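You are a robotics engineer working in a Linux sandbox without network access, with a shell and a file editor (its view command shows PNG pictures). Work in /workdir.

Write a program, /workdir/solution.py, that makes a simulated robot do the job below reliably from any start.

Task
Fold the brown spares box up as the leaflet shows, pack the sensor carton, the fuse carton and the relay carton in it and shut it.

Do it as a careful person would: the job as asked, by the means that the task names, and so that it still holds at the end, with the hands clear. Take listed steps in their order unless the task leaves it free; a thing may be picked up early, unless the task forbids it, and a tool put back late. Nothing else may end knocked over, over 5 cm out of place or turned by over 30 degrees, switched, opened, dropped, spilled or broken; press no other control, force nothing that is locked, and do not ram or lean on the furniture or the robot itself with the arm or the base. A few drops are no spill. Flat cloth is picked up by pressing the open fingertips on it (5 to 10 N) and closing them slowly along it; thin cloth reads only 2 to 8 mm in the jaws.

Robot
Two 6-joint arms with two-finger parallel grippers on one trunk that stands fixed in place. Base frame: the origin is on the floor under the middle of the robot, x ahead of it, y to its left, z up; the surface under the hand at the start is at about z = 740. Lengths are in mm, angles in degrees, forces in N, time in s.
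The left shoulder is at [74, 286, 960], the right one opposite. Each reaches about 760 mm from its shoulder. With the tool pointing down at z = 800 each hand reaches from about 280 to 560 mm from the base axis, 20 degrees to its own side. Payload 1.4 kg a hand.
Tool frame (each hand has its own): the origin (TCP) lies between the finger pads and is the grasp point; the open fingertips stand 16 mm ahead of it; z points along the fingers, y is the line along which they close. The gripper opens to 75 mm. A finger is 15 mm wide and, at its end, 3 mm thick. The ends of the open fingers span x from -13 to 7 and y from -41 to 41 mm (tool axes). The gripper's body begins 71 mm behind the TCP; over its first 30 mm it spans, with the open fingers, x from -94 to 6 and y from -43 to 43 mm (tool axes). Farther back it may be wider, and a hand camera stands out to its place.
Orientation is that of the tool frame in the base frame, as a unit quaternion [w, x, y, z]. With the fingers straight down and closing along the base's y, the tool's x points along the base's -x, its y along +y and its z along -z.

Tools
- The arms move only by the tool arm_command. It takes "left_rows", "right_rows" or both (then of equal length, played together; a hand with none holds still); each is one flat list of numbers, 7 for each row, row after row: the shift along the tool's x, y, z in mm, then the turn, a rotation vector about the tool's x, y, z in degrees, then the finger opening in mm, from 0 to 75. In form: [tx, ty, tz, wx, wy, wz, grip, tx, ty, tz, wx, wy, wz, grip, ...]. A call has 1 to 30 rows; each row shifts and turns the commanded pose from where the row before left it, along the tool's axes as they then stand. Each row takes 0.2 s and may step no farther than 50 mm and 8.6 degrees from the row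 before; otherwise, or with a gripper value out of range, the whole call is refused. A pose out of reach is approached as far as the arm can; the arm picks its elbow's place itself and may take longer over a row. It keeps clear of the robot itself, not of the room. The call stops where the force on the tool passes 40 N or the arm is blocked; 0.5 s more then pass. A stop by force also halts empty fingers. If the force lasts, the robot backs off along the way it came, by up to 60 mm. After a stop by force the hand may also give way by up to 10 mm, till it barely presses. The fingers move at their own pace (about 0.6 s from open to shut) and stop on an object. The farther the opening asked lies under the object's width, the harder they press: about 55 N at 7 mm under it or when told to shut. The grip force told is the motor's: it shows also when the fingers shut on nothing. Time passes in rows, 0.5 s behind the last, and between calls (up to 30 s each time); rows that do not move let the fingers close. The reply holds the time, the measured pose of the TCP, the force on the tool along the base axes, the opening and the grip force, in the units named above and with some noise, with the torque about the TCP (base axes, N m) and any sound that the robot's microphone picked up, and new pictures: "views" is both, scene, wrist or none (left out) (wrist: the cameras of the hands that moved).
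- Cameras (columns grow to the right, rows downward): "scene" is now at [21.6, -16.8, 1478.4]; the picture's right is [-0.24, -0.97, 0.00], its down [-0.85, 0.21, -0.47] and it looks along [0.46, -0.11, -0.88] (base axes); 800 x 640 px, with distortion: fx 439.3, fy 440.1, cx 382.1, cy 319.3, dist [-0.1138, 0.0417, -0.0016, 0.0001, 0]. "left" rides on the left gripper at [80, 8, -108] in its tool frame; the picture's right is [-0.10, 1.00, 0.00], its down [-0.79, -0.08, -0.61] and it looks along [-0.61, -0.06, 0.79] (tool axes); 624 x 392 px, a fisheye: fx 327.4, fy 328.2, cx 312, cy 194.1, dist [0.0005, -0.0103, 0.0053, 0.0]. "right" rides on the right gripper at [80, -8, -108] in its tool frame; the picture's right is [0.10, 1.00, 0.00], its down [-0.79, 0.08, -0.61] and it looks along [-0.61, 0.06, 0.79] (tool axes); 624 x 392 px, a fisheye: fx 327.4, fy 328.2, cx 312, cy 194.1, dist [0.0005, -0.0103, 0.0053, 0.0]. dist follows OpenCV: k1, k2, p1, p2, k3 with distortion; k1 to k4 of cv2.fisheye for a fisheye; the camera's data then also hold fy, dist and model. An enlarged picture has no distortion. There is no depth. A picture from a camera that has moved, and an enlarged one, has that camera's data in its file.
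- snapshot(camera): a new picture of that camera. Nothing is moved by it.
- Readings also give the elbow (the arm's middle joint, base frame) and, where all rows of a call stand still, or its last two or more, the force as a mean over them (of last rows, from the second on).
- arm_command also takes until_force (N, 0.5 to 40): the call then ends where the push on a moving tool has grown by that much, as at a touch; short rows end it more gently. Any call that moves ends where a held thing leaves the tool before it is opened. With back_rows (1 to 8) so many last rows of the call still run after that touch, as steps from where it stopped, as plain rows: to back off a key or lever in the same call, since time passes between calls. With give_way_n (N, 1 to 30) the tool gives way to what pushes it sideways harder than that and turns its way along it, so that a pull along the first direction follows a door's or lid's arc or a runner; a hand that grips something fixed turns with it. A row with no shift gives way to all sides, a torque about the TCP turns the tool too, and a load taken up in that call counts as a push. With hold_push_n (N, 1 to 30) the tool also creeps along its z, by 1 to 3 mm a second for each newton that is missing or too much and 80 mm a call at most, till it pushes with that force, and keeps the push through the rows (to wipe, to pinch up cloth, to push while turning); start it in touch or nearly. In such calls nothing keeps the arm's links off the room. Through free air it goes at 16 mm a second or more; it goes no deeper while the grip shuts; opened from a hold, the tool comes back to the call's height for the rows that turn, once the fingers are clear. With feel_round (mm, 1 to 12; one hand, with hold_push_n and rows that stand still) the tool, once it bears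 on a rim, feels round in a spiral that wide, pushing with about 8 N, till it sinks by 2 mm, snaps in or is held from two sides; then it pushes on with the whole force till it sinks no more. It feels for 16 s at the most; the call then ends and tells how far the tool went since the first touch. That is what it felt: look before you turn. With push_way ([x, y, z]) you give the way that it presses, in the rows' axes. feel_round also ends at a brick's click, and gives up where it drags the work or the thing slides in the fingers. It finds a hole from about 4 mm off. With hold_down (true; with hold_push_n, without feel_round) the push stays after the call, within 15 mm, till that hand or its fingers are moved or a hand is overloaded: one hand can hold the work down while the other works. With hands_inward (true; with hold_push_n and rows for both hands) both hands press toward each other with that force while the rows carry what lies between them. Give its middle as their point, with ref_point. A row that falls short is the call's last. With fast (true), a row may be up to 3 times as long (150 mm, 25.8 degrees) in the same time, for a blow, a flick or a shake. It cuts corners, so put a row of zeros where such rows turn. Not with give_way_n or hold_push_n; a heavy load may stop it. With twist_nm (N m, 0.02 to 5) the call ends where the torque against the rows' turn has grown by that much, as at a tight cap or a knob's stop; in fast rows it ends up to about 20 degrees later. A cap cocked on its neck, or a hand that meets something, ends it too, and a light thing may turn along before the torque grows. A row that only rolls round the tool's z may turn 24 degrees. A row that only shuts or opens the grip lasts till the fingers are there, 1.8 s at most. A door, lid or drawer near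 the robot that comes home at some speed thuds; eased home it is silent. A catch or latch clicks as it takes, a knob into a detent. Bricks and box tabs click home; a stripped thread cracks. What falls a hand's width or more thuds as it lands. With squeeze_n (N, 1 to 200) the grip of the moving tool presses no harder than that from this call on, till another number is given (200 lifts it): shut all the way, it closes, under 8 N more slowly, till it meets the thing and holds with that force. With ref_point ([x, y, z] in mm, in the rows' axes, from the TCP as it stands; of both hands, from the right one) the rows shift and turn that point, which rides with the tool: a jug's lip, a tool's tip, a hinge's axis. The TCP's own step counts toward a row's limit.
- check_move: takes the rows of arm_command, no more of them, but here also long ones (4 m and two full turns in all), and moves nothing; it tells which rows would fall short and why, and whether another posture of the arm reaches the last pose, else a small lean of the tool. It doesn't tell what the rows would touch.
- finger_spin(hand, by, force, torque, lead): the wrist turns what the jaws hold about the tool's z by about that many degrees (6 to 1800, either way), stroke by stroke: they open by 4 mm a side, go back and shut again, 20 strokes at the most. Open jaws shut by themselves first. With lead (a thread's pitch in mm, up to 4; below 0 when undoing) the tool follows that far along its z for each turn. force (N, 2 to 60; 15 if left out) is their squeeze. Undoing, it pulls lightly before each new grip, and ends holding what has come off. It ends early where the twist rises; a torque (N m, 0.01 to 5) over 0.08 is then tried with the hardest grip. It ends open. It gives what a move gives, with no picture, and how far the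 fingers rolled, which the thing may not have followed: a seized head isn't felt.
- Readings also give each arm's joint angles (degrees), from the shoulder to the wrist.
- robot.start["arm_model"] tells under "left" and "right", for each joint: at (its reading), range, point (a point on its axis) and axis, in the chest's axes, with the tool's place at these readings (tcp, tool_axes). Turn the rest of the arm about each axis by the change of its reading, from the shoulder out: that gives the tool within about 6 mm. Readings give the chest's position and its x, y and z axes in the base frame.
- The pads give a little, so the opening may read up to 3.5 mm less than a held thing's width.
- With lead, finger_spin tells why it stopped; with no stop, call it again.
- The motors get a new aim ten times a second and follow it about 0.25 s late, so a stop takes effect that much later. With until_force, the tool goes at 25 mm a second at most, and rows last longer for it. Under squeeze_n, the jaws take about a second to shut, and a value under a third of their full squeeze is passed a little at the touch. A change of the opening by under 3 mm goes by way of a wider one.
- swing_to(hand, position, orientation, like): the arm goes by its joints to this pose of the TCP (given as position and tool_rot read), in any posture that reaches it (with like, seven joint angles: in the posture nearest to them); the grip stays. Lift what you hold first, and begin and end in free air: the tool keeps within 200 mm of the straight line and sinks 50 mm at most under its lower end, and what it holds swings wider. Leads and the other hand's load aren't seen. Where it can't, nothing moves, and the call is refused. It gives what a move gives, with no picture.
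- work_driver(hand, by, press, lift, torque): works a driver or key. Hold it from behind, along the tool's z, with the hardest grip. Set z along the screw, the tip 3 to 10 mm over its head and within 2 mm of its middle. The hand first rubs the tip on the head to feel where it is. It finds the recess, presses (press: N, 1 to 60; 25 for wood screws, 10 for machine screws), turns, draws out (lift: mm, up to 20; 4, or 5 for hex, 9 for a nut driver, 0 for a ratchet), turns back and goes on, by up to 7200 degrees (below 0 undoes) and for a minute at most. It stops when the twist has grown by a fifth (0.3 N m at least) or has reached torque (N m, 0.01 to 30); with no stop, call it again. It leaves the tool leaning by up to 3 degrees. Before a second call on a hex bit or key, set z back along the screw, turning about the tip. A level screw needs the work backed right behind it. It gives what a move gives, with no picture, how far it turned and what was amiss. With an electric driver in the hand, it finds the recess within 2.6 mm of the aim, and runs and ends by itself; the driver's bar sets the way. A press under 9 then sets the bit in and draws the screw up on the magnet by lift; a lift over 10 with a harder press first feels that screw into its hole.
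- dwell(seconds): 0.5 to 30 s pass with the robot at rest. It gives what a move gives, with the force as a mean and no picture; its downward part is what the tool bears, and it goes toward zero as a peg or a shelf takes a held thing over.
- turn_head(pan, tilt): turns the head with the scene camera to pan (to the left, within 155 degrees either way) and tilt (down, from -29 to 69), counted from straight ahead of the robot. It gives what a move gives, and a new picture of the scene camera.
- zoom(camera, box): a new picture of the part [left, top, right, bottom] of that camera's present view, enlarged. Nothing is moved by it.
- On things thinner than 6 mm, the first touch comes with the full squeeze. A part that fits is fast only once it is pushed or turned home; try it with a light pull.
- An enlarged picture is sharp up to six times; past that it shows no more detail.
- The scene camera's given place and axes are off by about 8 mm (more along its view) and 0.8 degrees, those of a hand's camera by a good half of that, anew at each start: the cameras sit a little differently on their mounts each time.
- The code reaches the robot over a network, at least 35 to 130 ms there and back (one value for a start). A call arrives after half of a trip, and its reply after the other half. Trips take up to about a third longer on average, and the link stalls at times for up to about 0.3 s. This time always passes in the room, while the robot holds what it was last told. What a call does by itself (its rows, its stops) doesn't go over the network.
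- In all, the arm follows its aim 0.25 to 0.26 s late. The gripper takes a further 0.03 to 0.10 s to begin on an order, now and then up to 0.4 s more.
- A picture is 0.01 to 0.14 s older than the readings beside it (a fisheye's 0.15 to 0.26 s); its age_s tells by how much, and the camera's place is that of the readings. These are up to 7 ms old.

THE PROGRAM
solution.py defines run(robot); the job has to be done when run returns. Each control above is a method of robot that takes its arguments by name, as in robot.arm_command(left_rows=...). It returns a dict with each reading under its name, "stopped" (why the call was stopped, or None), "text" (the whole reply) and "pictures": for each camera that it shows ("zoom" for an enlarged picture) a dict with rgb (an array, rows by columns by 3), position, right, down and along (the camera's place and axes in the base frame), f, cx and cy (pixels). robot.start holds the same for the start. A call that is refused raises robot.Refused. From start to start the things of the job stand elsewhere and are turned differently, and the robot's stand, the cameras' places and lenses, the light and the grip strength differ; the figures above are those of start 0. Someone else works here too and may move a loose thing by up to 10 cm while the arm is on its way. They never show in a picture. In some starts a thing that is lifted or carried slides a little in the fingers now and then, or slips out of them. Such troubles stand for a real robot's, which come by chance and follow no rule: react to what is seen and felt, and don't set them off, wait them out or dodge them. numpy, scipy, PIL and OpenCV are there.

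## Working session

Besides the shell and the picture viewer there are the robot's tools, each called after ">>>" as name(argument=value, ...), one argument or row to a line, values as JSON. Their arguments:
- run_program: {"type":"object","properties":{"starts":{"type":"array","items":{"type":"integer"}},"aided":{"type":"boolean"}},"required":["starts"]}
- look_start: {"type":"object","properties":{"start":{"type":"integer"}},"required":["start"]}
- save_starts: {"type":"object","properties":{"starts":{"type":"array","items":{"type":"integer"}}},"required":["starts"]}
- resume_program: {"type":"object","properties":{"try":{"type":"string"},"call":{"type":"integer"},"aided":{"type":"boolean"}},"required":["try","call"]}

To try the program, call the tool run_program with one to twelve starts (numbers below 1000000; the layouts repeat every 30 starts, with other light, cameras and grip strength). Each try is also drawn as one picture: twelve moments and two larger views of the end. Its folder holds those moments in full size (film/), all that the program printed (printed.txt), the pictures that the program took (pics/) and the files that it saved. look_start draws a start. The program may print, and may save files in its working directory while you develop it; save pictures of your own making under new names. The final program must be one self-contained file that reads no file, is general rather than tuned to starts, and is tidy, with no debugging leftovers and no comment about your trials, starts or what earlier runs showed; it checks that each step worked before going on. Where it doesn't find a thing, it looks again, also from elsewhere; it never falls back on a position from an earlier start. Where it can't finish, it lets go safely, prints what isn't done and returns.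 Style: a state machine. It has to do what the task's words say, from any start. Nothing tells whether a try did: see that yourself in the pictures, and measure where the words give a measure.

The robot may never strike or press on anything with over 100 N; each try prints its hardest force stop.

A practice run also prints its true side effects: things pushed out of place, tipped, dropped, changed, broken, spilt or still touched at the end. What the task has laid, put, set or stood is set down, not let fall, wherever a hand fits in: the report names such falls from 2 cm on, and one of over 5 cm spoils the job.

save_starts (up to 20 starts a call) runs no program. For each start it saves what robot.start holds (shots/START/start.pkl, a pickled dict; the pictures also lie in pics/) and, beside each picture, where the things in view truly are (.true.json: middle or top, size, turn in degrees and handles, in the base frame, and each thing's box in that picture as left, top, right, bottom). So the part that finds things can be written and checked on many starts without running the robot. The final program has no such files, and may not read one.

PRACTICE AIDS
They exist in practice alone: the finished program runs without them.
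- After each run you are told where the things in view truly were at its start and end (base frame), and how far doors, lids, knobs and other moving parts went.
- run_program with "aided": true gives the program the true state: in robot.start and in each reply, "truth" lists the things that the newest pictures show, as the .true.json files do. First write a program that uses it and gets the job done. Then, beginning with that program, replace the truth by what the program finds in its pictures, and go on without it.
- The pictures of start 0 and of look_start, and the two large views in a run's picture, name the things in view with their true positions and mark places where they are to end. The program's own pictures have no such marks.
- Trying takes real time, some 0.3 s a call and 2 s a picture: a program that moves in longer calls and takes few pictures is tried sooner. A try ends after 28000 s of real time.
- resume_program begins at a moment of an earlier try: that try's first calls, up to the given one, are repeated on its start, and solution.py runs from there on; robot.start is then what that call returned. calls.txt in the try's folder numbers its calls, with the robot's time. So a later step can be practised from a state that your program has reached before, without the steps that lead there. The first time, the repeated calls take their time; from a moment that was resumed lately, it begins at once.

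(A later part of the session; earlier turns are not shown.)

```bash
cd /workdir && ls && wc -l p?.py dev.py
```

```text
bak
cam.py
cfg.json
ck.sh
d.sh
dev.py
dry.py
dry2.py
e1.py
e10.py
e2.py
e3.py
e4.py
e5.py
e6.py
e7.py
e7_066.py
e8.py
e9.py
ed.py
final.py
geo.py
kin.py
kin2.py
l.sh
lay.py
lg.py
lib0.py
lib1.py
lib2.py
m.sh
mk.sh
mont.py
p1.py
p2.py
p3.py
p4.py
p5.py
p6.py
pics
rect.py
resume.txt
runs
shots
solution.py
start0
stop.txt
summ.py
t.py
tb.py
tc.py
tf.py
tg.py
tu.py
tv.py
v0.py
v1.py
v2.py
v3.py
v4.py
v5.py
v6.py
  189 p1.py
  313 p2.py
  337 p3.py
  279 p4.py
  444 p5.py
  298 p6.py
   69 dev.py
 1929 total
```

```bash
cd /workdir && cat p1.py p2.py
```

```text
"""Fold the spares box, pack the three cartons in it and shut it.

A state machine works through the leaflet. Each state tests its goal on a
model of the box that is fitted to the head camera's picture, acts if the goal
is not met, and is tested again. Lengths are in mm, angles in degrees, forces
in N. The box frame lies on the table under the middle of the box's floor,
with x to the right and y toward the lid.
"""
import re
from collections import Counter, namedtuple
from enum import Enum

import cv2
import numpy as np
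from scipy.ndimage import uniform_filter1d
from scipy.optimize import least_squares


# ---------------------------------------------------------------- geometry

X, Y, Z = np.eye(3)
RIGHT, LEFT = 1, -1
BACK, FRONT = 1, -1
SIDES = (RIGHT, LEFT)
TABLE = 740.0


class Trouble(Exception):
    """A step could not be carried out as planned."""


def cos_sin(angle):
    return np.cos(np.radians(angle)), np.sin(np.radians(angle))


def heading(angle):
    return np.array([*cos_sin(angle), 0.0])


def wrap(angle, period=360):
    return (angle + period / 2) % period - period / 2


def span(start, end, step):
    """Even steps from just after start up to end."""
    count = max(1, int(np.ceil(abs(end - start) / step)))
    return np.linspace(start, end, count + 1)[1:]


def turn(axis, angle=1.0):
    return cv2.Rodrigues(np.radians(np.asarray(axis, float) * angle))[0]


def turn_vector(rotation):
    return np.degrees(cv2.Rodrigues(rotation)[0].ravel())


def frame(axes=np.eye(3), origin=(0, 0, 0)):
    result = np.eye(4)
    result[:3, :3], result[:3, 3] = axes, origin
    return result


def apply(transform, points):
    return np.asarray(points, float) @ transform[:3, :3].T + transform[:3, 3]


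def twist(values):
    """The transform of three shifts and a rotation vector."""
    return frame(turn(values[3:]), values[:3])


def about(point, axis, angle=1.0):
    rotation = turn(axis, angle)
    return frame(rotation, point - rotation @ point)


def on_table(place):
    """The frame at (x, y, yaw); at yaw 0 its y points away from the robot."""
    return frame(turn(Z, place[2] - 90), (place[0], place[1], TABLE))


# ------------------------------------------------------ the box and cartons

CARD = 3.0
HALF_WIDTH, HALF_DEPTH = 101.5, 71.5
SIDE_EDGE = 139.8
LID_HINGE, LID_LENGTH, LID_HALF_WIDTH, FLAP_LENGTH = 109.8, 132.9, 97.0, 30.3
WALL_TOP = 41.0

Panel = namedtuple('Panel', 'parent hinge outward outline')


def both_halves(points):
    return points + [(-x, y) for x, y in reversed(points)]


def make_panels():
    panels = {
        'floor': Panel(None, (0, 0), 0, both_halves([(101.5, -71.5), (101.5, 71.5)])),
        'front': Panel('floor', (0, -71.5), 270, both_halves([(102.5, -109.7), (102.5, -71.5)])),
        'top': Panel('front', (0, -109.7), 270, both_halves([(98.5, -116.4), (98.5, -109.7)])),
        'inner': Panel('top', (0, -116.4), 270, both_halves([(96, -153), (98.5, -116.4)])),
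        'back': Panel('floor', (0, 71.5), 90, both_halves([(101, 71.5), (101, 109.8)])),
        'lid': Panel('back', (0, 109.8), 90, both_halves([(97, 109.8), (97, 242.7)])),
        'flap': Panel('lid', (0, 242.7), 90, both_halves([(91.5, 242.7), (80.5, 273)])),
    }
    for side in SIDES:
        def mirrored(*points):
            return [(x * side, y) for x, y in points]
        wall, outward = ('side', side), 90 - 90 * side
        panels[wall] = Panel('floor', (101.5 * side, 0), outward, mirrored(
            (101.5, -68.2), (139.8, -68.2), (139.8, 68.2), (101.5, 68.2)))
        panels['ear', side, FRONT] = Panel(wall, (0, -68.2), 270, mirrored(
            (104.5, -68.2), (138.2, -68.2), (138.2, -96.5), (128.5, -116.5), (104.5, -116.5)))
        panels['ear', side, BACK] = Panel(wall, (0, 68.2), 90, mirrored(
            (104.5, 68.2), (138.2, 68.2), (138.2, 94), (128.5, 114), (104.5, 114)))
        panels['wing', side] = Panel('lid', (97 * side, 0), outward, mirrored(
            (97, 236), (127, 224.5), (127, 148), (119, 133), (108, 121), (97, 116)))
    return panels


PANELS = make_panels()

# The right half of the flat blank's outline, as clockwise runs of cut edge.
OUTLINE = (
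    ((0, 273), (80.5, 273), (91.5, 243)),
    ((98, 236), (127, 224.5), (127, 148), (119, 133), (110, 122.5), (103, 118)),
    ((128.5, 114), (138.2, 94), (138.2, 70)),
    ((139.8, 68), (139.8, -68)),
    ((138.2, -70), (138.2, -96.5), (128.5, -116.5), (105.5, -116.5)),
    ((98.5, -120), (96, -152.5), (74, -152.5)),
    ((70, -155.5), (41, -155.5)),
    ((37, -152.5), (0, -152.5)),
)

# Width, length and height of each carton.
CARTONS = {'relay': (42, 60, 26), 'fuse': (40, 70, 20), 'sensor': (45, 85, 24)}


def slab(outline, height):
    return np.array([(x, y, z) for x, y in outline for z in (0, height)], float)


SLABS = {name: slab(panel.outline, CARD) for name, panel in PANELS.items()}


def carton_corners(name):
    width, length, height = CARTONS[name]
    return slab(both_halves([(width / 2, -length / 2), (width / 2, length / 2)]), height)


def panel_frames(angles, floor=np.eye(4)):
    """Where each panel of the flat blank has gone with these hinge angles."""
    frames = {None: floor}
    for name, panel in PANELS.items():
        frames[name] = frames[panel.parent]
        if angles.get(name):
            hinge = np.array([*panel.hinge, CARD / 2])
            frames[name] = frames[name] @ about(hinge, heading(panel.outward - 90), angles[name])
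    return frames


class Box(dict):
    """The box's place ('x', 'y', 'yaw') and the angle at each panel's hinge."""

    @classmethod
    def flat(cls):
        return cls(dict.fromkeys(['x', 'y', 'yaw', *PANELS], 0.0))

    def changed(self, changes):
        return Box({**self, **changes})

    def moved(self, place):
        return self.changed(dict(zip(('x', 'y', 'yaw'), place)))

    @property
    def place(self):
        return np.array([self['x'], self['y'], wrap(self['yaw'])])

    @property
    def frame(self):
        return on_table(self.place)

    def solids(self, tilt=np.eye(4)):
        frames = panel_frames(self, self.frame @ tilt)
        return [apply(frames[name], corners) for name, corners in SLABS.items()]


# -------------------------------------------------------------------- arms

TIP = 16.0
WRIST_TO_TIP = np.array([44.0, 0.0, 166.3 + TIP])
UPPER_ARM, FOREARM, WRIST = np.array([0, 0, 264.0]), np.array([245, 0, 60.0]), 74.0
JOINT_LOW = np.array([-145, -85, 24, -86, -86, -115])
JOINT_HIGH = np.array([145, 115, 172, 86, 86, 115])
JOINT_STIFFNESS = np.array([85, 85, 90, 25, 22, 10])
JOINT_FRICTION = np.array([0.4, 1.0, 0.85, 0.9, 0.85, 0.85])
JOINT_DROOP = np.array([0, 0.2, 0, 0.2, 0, 0])
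MAX_JOINT_LEAD, MAX_TOOL_LEAD = 9.0, 128.0
# The hand's outermost corners, from the fingertips.
HAND_CORNERS = np.array([(x, y * side, z) for side in SIDES
                         for x, y, z in ((86, 14, -138), (-94, 43, -88), (6, 43, -88), (0, 24, 0))])
BODY_SLACK, HOLDING = 12.0, 6.0

# A way point: the middle of the fingertips, the tool's axes, the opening, and
# the force that the fingertips are to exert there.
Way = namedtuple('Way', 'tip axes grip push', defaults=(0, (0, 0, 0)))
STILL = Way(None, None, None, None)
Row = namedtuple('Row', 'numbers way')


def pointing(face, lean=0, toward=None):
    """Tool axes with the fingers down and the gripper's body toward heading
    `face`; the fingertips lean by `lean` toward heading `toward`."""
    toward = face if toward is None else toward
    return turn(heading(toward - 90), lean) @ turn(Z, face) @ np.diag([-1.0, 1, -1])


def touching(point, axes, grip, spot, push=(0, 0, 0)):
    """The way point that brings `spot` of the hand (tool axes) to `point`."""
    return Way(np.asarray(point, float) - axes @ spot, axes, grip, push)


def mirror(way, side):
    """A way point of the right hand, as the hand on `side` would do it."""
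    if side == RIGHT:
        return way
    flip = np.diag([-1.0, 1, 1])
    return Way(None if way.tip is None else flip @ way.tip,
               None if way.axes is None else flip @ way.axes @ np.diag([1.0, -1, 1]),
               way.grip, None if way.push is None else flip @ way.push)


def carried(way, transform):
    """The way point after the frame it is given in has been moved."""
    rotation = transform[:3, :3]
    return Way(None if way.tip is None else apply(transform, way.tip),
               None if way.axes is None else rotation @ way.axes,
               way.grip, None if way.push is None else rotation @ way.push)


def body_gap(pose):
    """How far a hand at this pose stays ahead of the robot's own body."""
    x, _, z = apply(pose, HAND_CORNERS).T
    return (x - np.interp(z, [900, 1020], [185, 140])).min()


class Arm:
    """One arm: its kinematics, its calibration and the pose it was last given."""

    def __init__(self, side, reply):
        self.name = 'right' if side == RIGHT else 'left'
        self.shoulder = np.array([60.0, -300.0 * side, 960.0])
        self.joint_error, self.base_error = np.zeros(6), np.zeros(3)
        self.given_mount = np.linalg.inv(self.reading(reply)) @ camera_frame(reply['pictures'][self.name])
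        self.mount = self.given_mount
        self.way = Way(None, None, reply[self.name + '_grip_width'])
        self.restart(reply)

    def reading(self, reply):
        """The frame of the fingertips as the motors tell it."""
        w, *vector = reply[self.name + '_tool_rot']
        size = np.linalg.norm(vector)
        axes = turn(np.array(vector) / size, 2 * np.degrees(np.arctan2(size, w)))
        return frame(axes, reply[self.name + '_position'] + TIP * axes[:, 2])

    def true_pose(self, reply):
        pose = self.forward(self.inverse(self.reading(reply)) + self.joint_error)[0]
        pose[:3, 3] += self.base_error
        return pose

    def restart(self, reply):
        """Take up the plan from where the arm has come to rest."""
        self.aim = self.reading(reply)
        self.drift = np.zeros(6)
        self.settle(reply)

    def settle(self, reply):
        pose = self.true_pose(reply)
        self.way = Way(pose[:3, 3], pose[:3, :3], self.way.grip, np.zeros(3))
        self.joints = self.inverse(self.reading(reply))

    def forward(self, joints):
        """The fingertips' frame, and its shift (mm) and turn per radian of each joint."""
        links = (20 * X, UPPER_ARM, FOREARM, WRIST * X, 0 * X, 0 * X)
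        axes, point, pivots = np.eye(3), self.shoulder, []
        for axis, angle, link in zip((Z, Y, Y, Y, Z, X), joints - [0, 0, 90, 0, 0, 0], links):
            pivots.append((axes @ axis, point))
            axes = axes @ turn(axis, angle)
            point = point + axes @ link
        axes = axes @ turn(Y, 90)
        tip = point + axes @ WRIST_TO_TIP
        turns, points = map(np.array, zip(*pivots))
        return frame(axes, tip), np.hstack([np.cross(turns, tip - points), turns]).T

    def inverse(self, pose):
        wrist = pose[:3, 3] - pose[:3, :3] @ WRIST_TO_TIP - self.shoulder
        yaw = np.arctan2(wrist[1], wrist[0])
        hand = turn(Z, -np.degrees(yaw)) @ pose[:3, :3] @ turn(Y, -90)
        pitch = np.pi / 2 - np.arctan2(hand[0, 0], -hand[2, 0])
        swing, roll = np.arcsin(hand[1, 0]), np.arctan2(-hand[1, 2], hand[1, 1])
        out = np.hypot(*wrist[:2]) - 20 - WRIST * np.cos(pitch)
        up = wrist[2] + WRIST * np.sin(pitch)
        upper, fore, reach = UPPER_ARM[2], np.linalg.norm(FOREARM), np.hypot(out, up)

        def corner(a, b, opposite):
            return np.arccos(np.clip((a * a + b * b - opposite ** 2) / (2 * a * b), -1, 1))

        lift = np.arctan2(out, up) - corner(upper, reach, fore)
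        elbow = np.pi + np.arctan2(FOREARM[2], FOREARM[0]) - corner(upper, fore, reach)
        return np.degrees([yaw, lift, elbow, pitch + np.pi / 2 - lift - elbow, swing, roll])

    def joints_for(self, tip, axes):
        """The readings that put the fingertips truly there, or None if out of reach."""
        joints = self.inverse(frame(axes, tip - self.base_error)) - self.joint_error
        if (joints < JOINT_LOW).any() or (joints > JOINT_HIGH).any():
            return None
        return joints if body_gap(self.forward(joints)[0]) > -BODY_SLACK else None

    def nearest_joints(self, tip, axes, most=60):
        """Like joints_for, but the tool leans by up to `most` to get there."""
        across = np.cross(tip - self.shoulder, Z)
        across /= np.linalg.norm(across)
        for lean in sorted(range(-most, most + 1), key=abs):
            joints = self.joints_for(tip, turn(across, lean) @ axes)
            if joints is not None:
                return joints
        return None

    def resolve(self, way):
        """Fill in what a way point leaves as it is."""
        return Way(*(old if new is None else new for old, new in zip(self.way, way)))

    def aim_for(self, way):
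        """The pose to command so that the soft joints reach `way` and exert its push."""
        joints = self.nearest_joints(way.tip, way.axes)
        if joints is None:
            raise Trouble(f'the {self.name} hand cannot reach {np.round(way.tip)}')
        self.drift = np.clip(self.drift + (joints - self.joints) / 0.12, -1, 1)
        self.way, self.joints = way, joints
        lever = self.forward(joints)[1][:3]
        lead = lever.T @ way.push / 1000 / JOINT_STIFFNESS
        excess = max(1, np.linalg.norm(lever @ lead) / MAX_TOOL_LEAD,
                     np.degrees(np.abs(lead).max()) / MAX_JOINT_LEAD)
        joints = joints + np.degrees(lead) / excess + JOINT_FRICTION * self.drift - JOINT_DROOP
        pose = self.forward(np.clip(joints, JOINT_LOW - 2, JOINT_HIGH + 2))[0]
        return frame(origin=max(0, -body_gap(pose)) * X) @ pose

    def step_to(self, pose):
        """The shift of the TCP (base axes) and the turn (tool axes) from the last aim."""
        shift = apply(pose, -TIP * Z) - apply(self.aim, -TIP * Z)
        return shift, turn_vector(self.aim[:3, :3].T @ pose[:3, :3])

    def rows_needed(self, pose):
        shift, rotation = self.step_to(pose)
        return 1 + int(max(np.linalg.norm(shift) / 49.5, np.linalg.norm(rotation) / 8.5))

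    def rows_to(self, pose, count):
        shift, rotation = self.step_to(pose)
        axes, self.aim = self.aim[:3, :3], pose
        return [Row([*(axes @ turn(rotation, row / count)).T @ shift / count,
                     *rotation / count, np.clip(self.way.grip, 0, 75)], self.way) for row in range(count)]


class Hands:
    """Moves both arms along way points."""

    ROW_SHIFT, ROW_TURN, ROW_PUSH, ROWS_PER_CALL = 25.0, 6.0, 8.0, 30

    def __init__(self, robot):
        self.robot, self.reply = robot, robot.start
        self.arms = {side: Arm(side, robot.start) for side in SIDES}
        self.clicks = 0
        self.laden = None
        self.astray = set()

    def plan(self, paths):
        rows = {side: [] for side in paths}
        for index in range(max(map(len, paths.values()))):
            legs, count = {}, 1
            for side, path in paths.items():
                start = self.arms[side].way
                end = self.arms[side].resolve(path[min(index, len(path) - 1)])
                rotation = turn_vector(start.axes.T @ end.axes)
                legs[side] = start, end, rotation
                count = max(count, np.linalg.norm(end.tip - start.tip) / self.ROW_SHIFT,
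                            np.linalg.norm(rotation) / self.ROW_TURN,
                            np.linalg.norm(end.push - start.push) / self.ROW_PUSH)
            for part in span(0, count, 1) / count:
                aims = {side: self.arms[side].aim_for(Way(
                    start.tip + (end.tip - start.tip) * part, start.axes @ turn(rotation, part),
                    start.grip + (end.grip - start.grip) * part,
                    start.push + (end.push - start.push) * part))
                    for side, (start, end, rotation) in legs.items()}
                needed = max(self.arms[side].rows_needed(aim) for side, aim in aims.items())
                for side, aim in aims.items():
                    rows[side] += self.arms[side].rows_to(aim, needed)
        return rows

    def follow(self, paths, work=np.eye(4), retries=2, **options):
        """Play each hand's way points, given in the frame `work`, side by side. Where a
        jolt stops a hand that is pressing or bending card, the rest is tried again."""
        paths = {side: [carried(way, work) for way in path] for side, path in paths.items() if path}
        paths = {**{side: [STILL] for side, arm in self.arms.items() if arm.way.push.any()}, **paths}
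        before = {side: dict(vars(self.arms[side])) for side in paths}
        try:
            rows = self.plan(paths)
        except Trouble:
            for side in paths:
                vars(self.arms[side]).update(before[side])
            raise
        total = max(map(len, rows.values()))
        for first in range(0, total, self.ROWS_PER_CALL):
            last = first + self.ROWS_PER_CALL
            stop = self.send({side: rows[side][first:last] for side in rows}, options if last >= total else {})
            if not stop:
                continue
            where = re.search(r'row (\d+)', stop)
            if where and retries:
                rest = {side: [row.way for row in rows[side][first + int(where[1]) - 1:]] for side in rows}
                pressing = any(np.linalg.norm(path[0].push) > 8 for path in rest.values() if path)
                if ('the force' in stop and pressing and retries > 1) or ('held thing left' in stop and not self.laden):
                    return self.follow(rest, retries=retries - 1, **options)
            raise Trouble(stop)
        if self.astray:
            raise Trouble('a hand fell short of its way')
        return None

    def send(self, rows, options):
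        """Play these rows; returns why they were stopped, if they were."""
        lists = {self.arms[side].name + '_rows': np.ravel([row.numbers for row in rows[side]]).tolist()
                 for side in rows}
        try:
            self.reply = self.robot.arm_command(**lists, **options)
        except self.robot.Refused as refusal:
            self.astray.update(SIDES)
            stop = str(refusal)
        else:
            self.clicks += (self.reply.get('heard') or '').count('click')
            self.astray.update(side for side in rows
                               if f'{self.arms[side].name} hand out of reach' in self.reply['text'])
            stop = self.reply['stopped']
        if stop:
            for arm in self.arms.values():
                arm.restart(self.reply)
        return stop

    def player(self, work, side=RIGHT):
        """A function that plays paths written for the right hand leading and the
        left one helping; with side LEFT it plays their mirror image."""
        def play(lead=(), helper=(), **options):
            self.follow({side: [mirror(way, side) for way in lead],
                         -side: [mirror(way, side) for way in helper]}, work, **options)
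        return play

    def both(self, path, work, **options):
        """The right hand follows the path and the left one its mirror image."""
        self.player(work)(path, [mirror(way, LEFT) for way in path], **options)

    def wait(self, seconds):
        self.reply = self.robot.dwell(seconds=seconds)

    def height(self, side, spot=(0, 0, 0)):
        """How far above the table a spot of the hand (tool axes) has come to rest."""
        return apply(self.arms[side].true_pose(self.reply), spot)[2] - TABLE

    def opening(self, side):
        return self.reply[self.arms[side].name + '_grip_width']

    def squeeze(self, side):
        return self.reply[self.arms[side].name + '_gripper_force']

    def resume_aim(self, arm):
        """Give the arm its aim outright, after rows that it could not follow."""
        rotation = np.radians(turn_vector(arm.aim[:3, :3]))
        half = np.linalg.norm(rotation) / 2
        try:
            self.reply = self.robot.swing_to(
                hand=arm.name, position=apply(arm.aim, -TIP * Z).tolist(),
                orientation=np.r_[np.cos(half), rotation * np.sin(half) / (2 * half)].tolist(),
                like=self.reply[arm.name + '_joint angles'])
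        except self.robot.Refused:
            arm.restart(self.reply)

    def let_go(self):
        """Set down what is carried, stop pushing, open the fingers and draw them clear."""
        astray, self.astray = self.astray, set()
        if self.laden:
            tip, axes, grip, _ = self.arms[self.laden].way
            side, self.laden = self.laden, None
            if self.squeeze(side) > HOLDING:
                self.follow({side: [Way((*tip[:2], z), axes, grip) for z in span(tip[2], TABLE, 6)]})
        paths = {}
        for side, arm in self.arms.items():
            tip, axes, grip, _ = arm.way
            wide, back = min(75, grip + 20), tip - 40 * axes[:, 2]
            paths[side] = [Way(tip, axes, grip), Way(tip, axes, wide), STILL, Way(back, axes, wide),
                           Way((*back[:2], np.clip(back[2], TABLE + 110, TABLE + 220)), axes, wide)]
        self.follow(paths)
        for side in astray:
            self.resume_aim(self.arms[side])
```

```bash
cd /workdir && cat p3.py
```

```text
# ------------------------------------------------------------------ vision

CELL = 4.0
PLAN = np.stack(np.meshgrid(np.arange(60, 900, CELL), np.arange(-700, 700, CELL), TABLE,
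                            indexing='ij'), -1)[:, :, 0]
OPEN_FINGERTIPS = np.array([[6.3, 39.45, -1], [6.3, -39.45, -1]])
# Expected size of the errors in each camera's given place and in the arms' readings.
HEAD_SPREAD = np.array([5, 5, 10, 0.6, 0.6, 0.6])
MOUNT_SPREAD = np.array([2.5, 2.5, 5, 0.3, 0.3, 0.3])
HAND_SPREAD = np.array([15, 15, 10, 4, 4, 4])
ARM_SPREAD = np.array([1.2, 1, 1, 2, 2, 2, 15, 15, 8])
ARM_SAG = np.array([0, -0.4, -0.2, 2.3, 0, 0, 6, 0, -3])


def camera_frame(picture):
    axes = np.stack([picture['right'], picture['down'], picture['along']], 1)
    return frame(axes, picture['position'])


def disc(diameter):
    size = int(diameter) // 2 * 2 + 1
    return cv2.getStructuringElement(cv2.MORPH_ELLIPSE, (size, size))


def sample(layer, pixels):
    pixels = np.float32(pixels).reshape(-1, np.shape(pixels)[-2], 2)
    return cv2.remap(np.float32(layer), pixels, None, cv2.INTER_LINEAR)


def along_line(corners):
    """Points one unit apart along a line through these corners, and its normal at each."""
    points, normals = [], []
    for start, end in zip(corners[:-1], corners[1:]):
        length = np.linalg.norm(end - start) + 1e-6
        count = max(1, round(length))
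        points.append(start + np.outer((np.arange(count) + 0.5) / count, end - start))
        normals.append(np.tile((end - start)[::-1] * [-1, 1] / length, (count, 1)))
    return np.vstack(points), np.vstack(normals)


def paint(shape, outlines):
    """A mask of the convex hulls of these sets of (column, row) points."""
    mask = np.zeros(shape, np.uint8)
    for outline in outlines:
        hull = cv2.convexHull(np.int32(np.clip(outline, -4000, 4000) * 16))
        cv2.fillConvexPoly(mask, hull, 1, shift=4)
    return mask


def cells(points):
    """The (column, row) of points in the plan of the table."""
    return (np.asarray(points)[..., 1::-1] - PLAN[0, 0, 1::-1]) / CELL


def climb(score, values, moves, rounds=4):
    """Raise score(values) by trying each move both ways, in ever smaller steps."""
    best = score(values)
    for scale in 0.5 ** np.arange(rounds):
        for _ in range(10):
            before = best
            for move in moves:
                for step in (scale, -scale):
                    trial = {**values, **{key: values[key] + step * by for key, by in move.items()}}
                    result = score(trial)
                    if result > best:
                        best, values = result, trial
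                        break
            if best == before:
                break
    return values


def outline_samples():
    """Points every 4 mm on the flat blank's outline, and its outward normals."""
    runs = [np.stack(along_line(np.array(run) / 4)) * [side, 1] for run in OUTLINE for side in SIDES]
    points, normals = np.pad(np.hstack(runs), ((0, 0), (0, 0), (0, 1)))
    return 4 * points, normals


EDGE_POINTS, EDGE_NORMALS = outline_samples()
PLACE_MOVES = [{'x': 4}, {'y': 4}, {'yaw': 2}]


class View:
    """A picture, the camera's frame, and which pixels show card or table."""

    def __init__(self, picture, camera):
        self.lens, self.camera = picture, camera
        self.rgb = cv2.GaussianBlur(np.float32(picture['rgb']), (0, 0), 0.8)
        red, green, blue = np.moveaxis(self.rgb / (self.rgb.sum(2, keepdims=True) + 30), 2, 0)
        warmth = red - blue
        bright = self.rgb.max(2) > 70
        muted = (red - green < 0.17) & (green - np.maximum(red, blue) < 0.05)
        brown = muted & bright & (warmth > np.percentile(warmth[bright], 15) + 0.17)
        card = np.median(warmth[brown]) if brown.any() else 0.15
        cool = bright & (warmth < card - 0.19)
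        table = np.median(warmth[cool]) if cool.any() else card - 0.23
        self.tints = {'sensor': warmth < table - 0.09,
                      'fuse': red - green > np.clip(green - blue + 0.08, 0.06, 0.17),
                      'relay': green - np.maximum(red, blue) > 0.04}
        self.browness = np.where(muted, (warmth - table) / (card - table), 0.4)
        self.evidence = np.float32(np.interp(self.browness, [-0.6, -0.4, 0.1, 0.3, 0.5, 0.75],
                                             [0, -1, -1, 0, 0, 1]))
        # Where card meets table, unmix the two, so that shaded card keeps its true extent.
        ratio = np.median(blue[brown] / red[brown]) if brown.any() else 0.6
        share = self.rgb[..., 2] - ratio * self.rgb[..., 0]
        share /= np.maximum(cv2.dilate(share, disc(7)), 1)
        border = cv2.morphologyEx(self.evidence, cv2.MORPH_GRADIENT, disc(7)) > 1.6
        self.evidence[border] = np.clip(4 * (0.62 - share[border]), -1, 1)

    def project(self, points, camera=None):
        camera, lens = self.camera if camera is None else camera, self.lens
        x, y, z = np.moveaxis((points - camera[:3, 3]) @ camera[:3, :3], -1, 0)
        k = lens.get('dist')
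        if lens.get('model') == 'fisheye':
            radius = np.hypot(x, y) + 1e-9
            angle = np.arctan2(radius, z)
            scale = angle * np.polyval([*k[::-1], 1], angle ** 2) / radius
            x, y = x * scale, y * scale
        else:
            x, y = x / z, y / z
            if lens.get('model'):
                square = x * x + y * y
                scale = np.polyval([k[4], k[1], k[0], 1], square)
                x, y = (x * scale + 2 * k[2] * x * y + k[3] * (square + 2 * x * x),
                        y * scale + 2 * k[3] * x * y + k[2] * (square + 2 * y * y))
        return np.stack([lens['cx'] + lens['f'] * x, lens['cy'] + lens.get('fy', lens['f']) * y], -1)

    def plan(self, layer, height=0):
        """A layer of the picture as seen from above."""
        return sample(layer, self.project(PLAN + height * Z))

    def silhouette(self, solids):
        pixels = self.project(np.vstack(solids))
        return paint(self.evidence.shape, np.split(pixels, np.cumsum([len(s) for s in solids[:-1]])))

    def shadow(self, solids):
        """The cells of the plan that these solids hide from the camera."""
        eye = self.camera[:3, 3]
        return paint(PLAN.shape[:2], [
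            cells(eye + (solid - eye) * (TABLE - eye[2]) / (solid[:, 2:] - eye[2])) for solid in solids])

    def card_score(self, solids):
        """Card pixels inside the solids' silhouette, less the others there."""
        mask = self.silhouette(solids)
        return (cv2.mean(self.evidence, mask)[0] - 0.15) * cv2.countNonZero(mask)

    def agreement(self, box):
        """Near 1 where the box's silhouette is filled with card and ends with it."""
        mask = self.silhouette(box.solids())
        rim = cv2.dilate(mask, disc(np.sqrt(mask.sum()) / 10)) - mask
        cartons = cv2.dilate(np.uint8(sum(self.tints.values())), disc(np.sqrt(mask.sum()) / 12))
        filling = np.where(cartons, 1, self.evidence)
        return cv2.mean(filling, mask)[0] - cv2.mean(np.maximum(self.evidence, 0), rim)[0]

    def search_box(self, box):
        """Find the box, in its present shape, anywhere on the table."""
        plan, found = self.plan(self.evidence) - 0.15, []
        row, column, reach = 100, 175, 80
        for yaw in range(-180, 180, 6):
            shape = self.shadow(box.moved((*PLAN[row, column, :2], yaw)).solids())
            shape = np.float32(shape[row - reach:row + reach + 1, column - reach:column + reach + 1])
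            _, score, _, cell = cv2.minMaxLoc(cv2.filter2D(plan, -1, shape, borderType=cv2.BORDER_CONSTANT))
            found.append((score, (*PLAN[cell[1], cell[0], :2], yaw)))
        best = max(found)[1]
        opposite = max(item for item in found if abs(wrap(item[1][2] - best[2])) > 90)[1]
        return max((self.fit_box(box.moved(place)) for place in (best, opposite)),
                   key=lambda fitted: self.card_score(fitted.solids()))

    def fit_box(self, box, hinges=None):
        """Refine the box's place, and measure the hinges within their given ranges."""
        hinges = hinges or {}
        shade = np.log(self.rgb[..., 0] + 20)
        flutes = cv2.GaussianBlur(cv2.morphologyEx(shade, cv2.MORPH_BLACKHAT, disc(7)), (0, 0), 1.2)
        shade = cv2.morphologyEx(shade, cv2.MORPH_OPEN, disc(5))

        def relief(solid):
            """How a panel stands out: by its shading, and by the flutes in its cut edge."""
            corners = self.project(solid)
            hull = cv2.convexHull(np.float32(corners))[:, 0]
            pixels, across = along_line(np.vstack([hull, hull[:1]]))
            contrast = np.abs(sample(shade, pixels + 2 * across) - sample(shade, pixels - 2 * across))
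            rim = along_line((corners[2::2] + corners[3::2])[:max(2, len(corners) // 2 - 2)] / 2)[0]
            return 3 * contrast.sum() + 20 * sample(flutes, rim).sum()

        def score(values, raised=()):
            solids = dict(zip(PANELS, Box(values).solids()))
            return self.card_score(list(solids.values())) + sum(relief(solids[name]) for name in raised)

        moves = PLACE_MOVES + [{name: 2} for name in ('front', 'back', 'lid') if name in hinges]
        if 'back' in hinges and 'lid' in hinges:
            moves.append({'back': 4, 'lid': -5})
        box = Box(climb(score, box, PLACE_MOVES))
        for _ in range(2 if hinges else 0):
            for name, (low, high) in hinges.items():
                raised = [name] if name == 'flap' or isinstance(name, tuple) else []
                box = max((box.changed({name: angle}) for angle in np.arange(low, high + 1, 3.0)),
                          key=lambda trial: score(trial, raised))
                box = Box(climb(lambda values: score(values, raised), box, [{name: 1.5}], 2))
            box = Box(climb(score, box, moves))
        return box

    def find_carton(self, name, region, floor=0.0):
        """The carton's (x, y, yaw) if it lies flat and in plain view in `region` of the plan."""
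        width, length, height = CARTONS[name]
        tint = self.plan(self.tints[name], floor + height * 0.7) * region
        size = round(length / CELL)
        _, share, _, (column, row) = cv2.minMaxLoc(cv2.GaussianBlur(tint, (0, 0), size / 3))
        if share < 0.15:
            return None
        filled = cv2.morphologyEx(np.uint8(self.tints[name]), cv2.MORPH_CLOSE, disc(7))
        ground = cv2.morphologyEx(np.abs(self.evidence), cv2.MORPH_OPEN, disc(5))
        evidence = np.float32(np.where(filled, 1, -0.5 * ground))

        def solid(place):
            return apply(on_table(list(place.values())), carton_corners(name)) + floor * Z

        def score(place):
            return cv2.mean(evidence, self.silhouette([solid(place)]))[0]

        x, y, _ = PLAN[row, column]
        moves = [{'x': 4}, {'y': 4}, {'yaw': 6}]
        starts = sorted(({'x': x, 'y': y, 'yaw': yaw} for yaw in range(0, 180, 15)), key=score)
        place = max((climb(score, start, moves) for start in starts[-3:]), key=score)
        pixels = self.project(solid(place))
        whole = (pixels > 0).all() and (pixels < evidence.shape[::-1]).all()
        return np.array(list(place.values())) if whole and score(place) > 0.4 else None

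    def table_top(self):
        """Masks of the plan: where the table is seen, and all that it covers."""
        blue = np.abs(self.browness) < 0.2
        blue &= self.rgb[..., 2] > 0.45 * np.median(self.rgb[..., 2][blue])
        seen = cv2.morphologyEx(np.uint8(self.plan(blue) > 0.5), cv2.MORPH_CLOSE, disc(3))
        broad = cv2.morphologyEx(seen, cv2.MORPH_OPEN, disc(15))
        _, labels, stats, _ = cv2.connectedComponentsWithStats(broad)
        areas = stats[:, cv2.CC_STAT_AREA]
        parts = np.argwhere((labels > 0) & (areas[labels] > 0.1 * areas[1:].max(initial=0)))
        if not len(parts):
            raise Trouble('the table is not in view')
        return seen > 0, paint(seen.shape, [parts[:, ::-1]]) > 0

    def blank_edges(self, camera, reach):
        """Points of the flat blank's outline, where the picture shows them, and the
        direction across the edge; `camera` is given in the box frame."""
        facing = ((camera[:3, 3] - EDGE_POINTS) * EDGE_NORMALS).sum(1) > 0
        points = EDGE_POINTS + np.outer(~facing, CARD * Z)
        pixels = self.project(points, camera)

        def offset(other):
            return self.project(other, camera) - pixels

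        across = offset(points + np.cross(Z, EDGE_NORMALS))[:, ::-1] * [-1, 1]
        across *= (np.sign((offset(points + EDGE_NORMALS) * across).sum(1))
                   / np.linalg.norm(across, axis=1))[:, None]
        thickness = np.abs((offset(EDGE_POINTS + CARD * Z) * across).sum(1))
        steps = np.arange(-reach - 1, reach + 1.1, 0.5)

        def profile(layer, shift, smooth):
            line = pixels[:, None] + (steps + np.reshape(shift, (-1, 1)))[..., None] * across[:, None]
            return uniform_filter1d(sample(layer, line), smooth, axis=1)

        rise = np.gradient(profile(self.rgb[..., 2], 0, 3), axis=1)
        valid = ((profile(self.evidence, -2.5 - thickness, 5) > 0.5)
                 & (profile(self.evidence, 2.5, 5) < -0.4) & (np.abs(steps) <= reach) & (rise > 1))
        kept = np.nonzero(valid.any(1))[0]
        peak = (rise * valid)[kept].argmax(1)
        before, top, after = (rise[kept, peak + shift] for shift in (-1, 0, 1))
        found = steps[peak] + 0.5 * np.clip((before - after) / (2 * (before - 2 * top + after) - 1e-6), -1, 1)
        return points[kept], pixels[kept] + found[:, None] * across[kept], across[kept]

    def align(self, camera_for, spread, reaches):
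        """The six values for which camera_for(values) sees the flat blank as the
        picture does, with their covariance; None if its outline is not matched."""
        values = np.zeros(6)
        for reach in reaches:
            points, pixels, across = self.blank_edges(camera_for(values), reach)
            if len(points) < 40:
                return None

            def misfit(values):
                gaps = ((self.project(points, camera_for(values)) - pixels) * across).sum(1)
                gaps = gaps / max(1, reach / 4)
                return np.r_[2 * np.sign(gaps) * np.sqrt(np.log1p(gaps ** 2)), values / spread]

            fit = least_squares(misfit, values, x_scale=spread, max_nfev=20)
            values = fit.x
        if np.median(np.abs(fit.fun[:-6])) > 0.9 or np.abs(values / spread).max() > 4.5:
            return None
        return values, np.linalg.inv(fit.jac.T @ fit.jac)


def calibrate_mount(arm, pictures):
    """Correct the hand camera's place by where it sees the open fingertips."""
    view = View(pictures[0], arm.given_mount)
    light = cv2.GaussianBlur(np.float32(np.max([p['rgb'] for p in pictures], axis=(0, 3))), (0, 0), 0.6)
    tips = []
    for column, row in np.int32(view.project(OPEN_FINGERTIPS)) - [35, 30]:
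        window = cv2.resize(light[row:row + 80, column:column + 70], None, fx=4, fy=4,
                            interpolation=cv2.INTER_CUBIC)
        dark = np.uint8(window < (np.percentile(window, 3) + np.median(window)) / 2)
        _, labels, stats, _ = cv2.connectedComponentsWithStats(dark)
        rows, columns = np.nonzero(labels == 1 + stats[1:, cv2.CC_STAT_AREA].argmax())
        apex = np.array([columns[rows < rows.min() + 10].mean(), rows.min()])
        tips.append((apex + 0.5) / 4 - 0.5 + [column, row])

    def misfit(values):
        gaps = view.project(OPEN_FINGERTIPS, arm.given_mount @ twist(values)) - tips
        return np.r_[2 * gaps.ravel(), values / MOUNT_SPREAD]

    fit = least_squares(misfit, np.zeros(6))
    if fit.cost < 12:
        arm.mount = arm.given_mount @ twist(fit.x)


def calibrate_arm(arm, blank, replies):
    """Work out the errors of the arm's readings from its camera's views of the flat blank."""
    weight = np.diag(ARM_SPREAD ** -2.0)
    total, matched = weight @ ARM_SAG, 0
    to_box = np.linalg.inv(blank.frame)
    for reply in replies:
        read = arm.reading(reply)

        def camera_for(values):
            return to_box @ frame(turn(values[3:]) @ read[:3, :3], read[:3, 3] + values[:3]) @ arm.mount

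        view = View(reply['pictures'][arm.name], read @ arm.mount)
        result = view.align(camera_for, HAND_SPREAD, (60, 40, 25, 12, 5, 3))
        if result:
            error, covariance = result
            lever = arm.forward(arm.inverse(read))[1]
            effect = np.block([[np.radians(lever[:3]), np.eye(3)], [lever[3:], np.zeros((3, 3))]])
            trust = effect.T @ np.linalg.inv(2 * covariance + np.diag([1.2] * 3 + [0.1] * 3))
            weight, total, matched = weight + trust @ effect, total + trust @ error, matched + 1
    arm.joint_error, arm.base_error = np.split(np.linalg.solve(weight, total), [6])
    return matched
```

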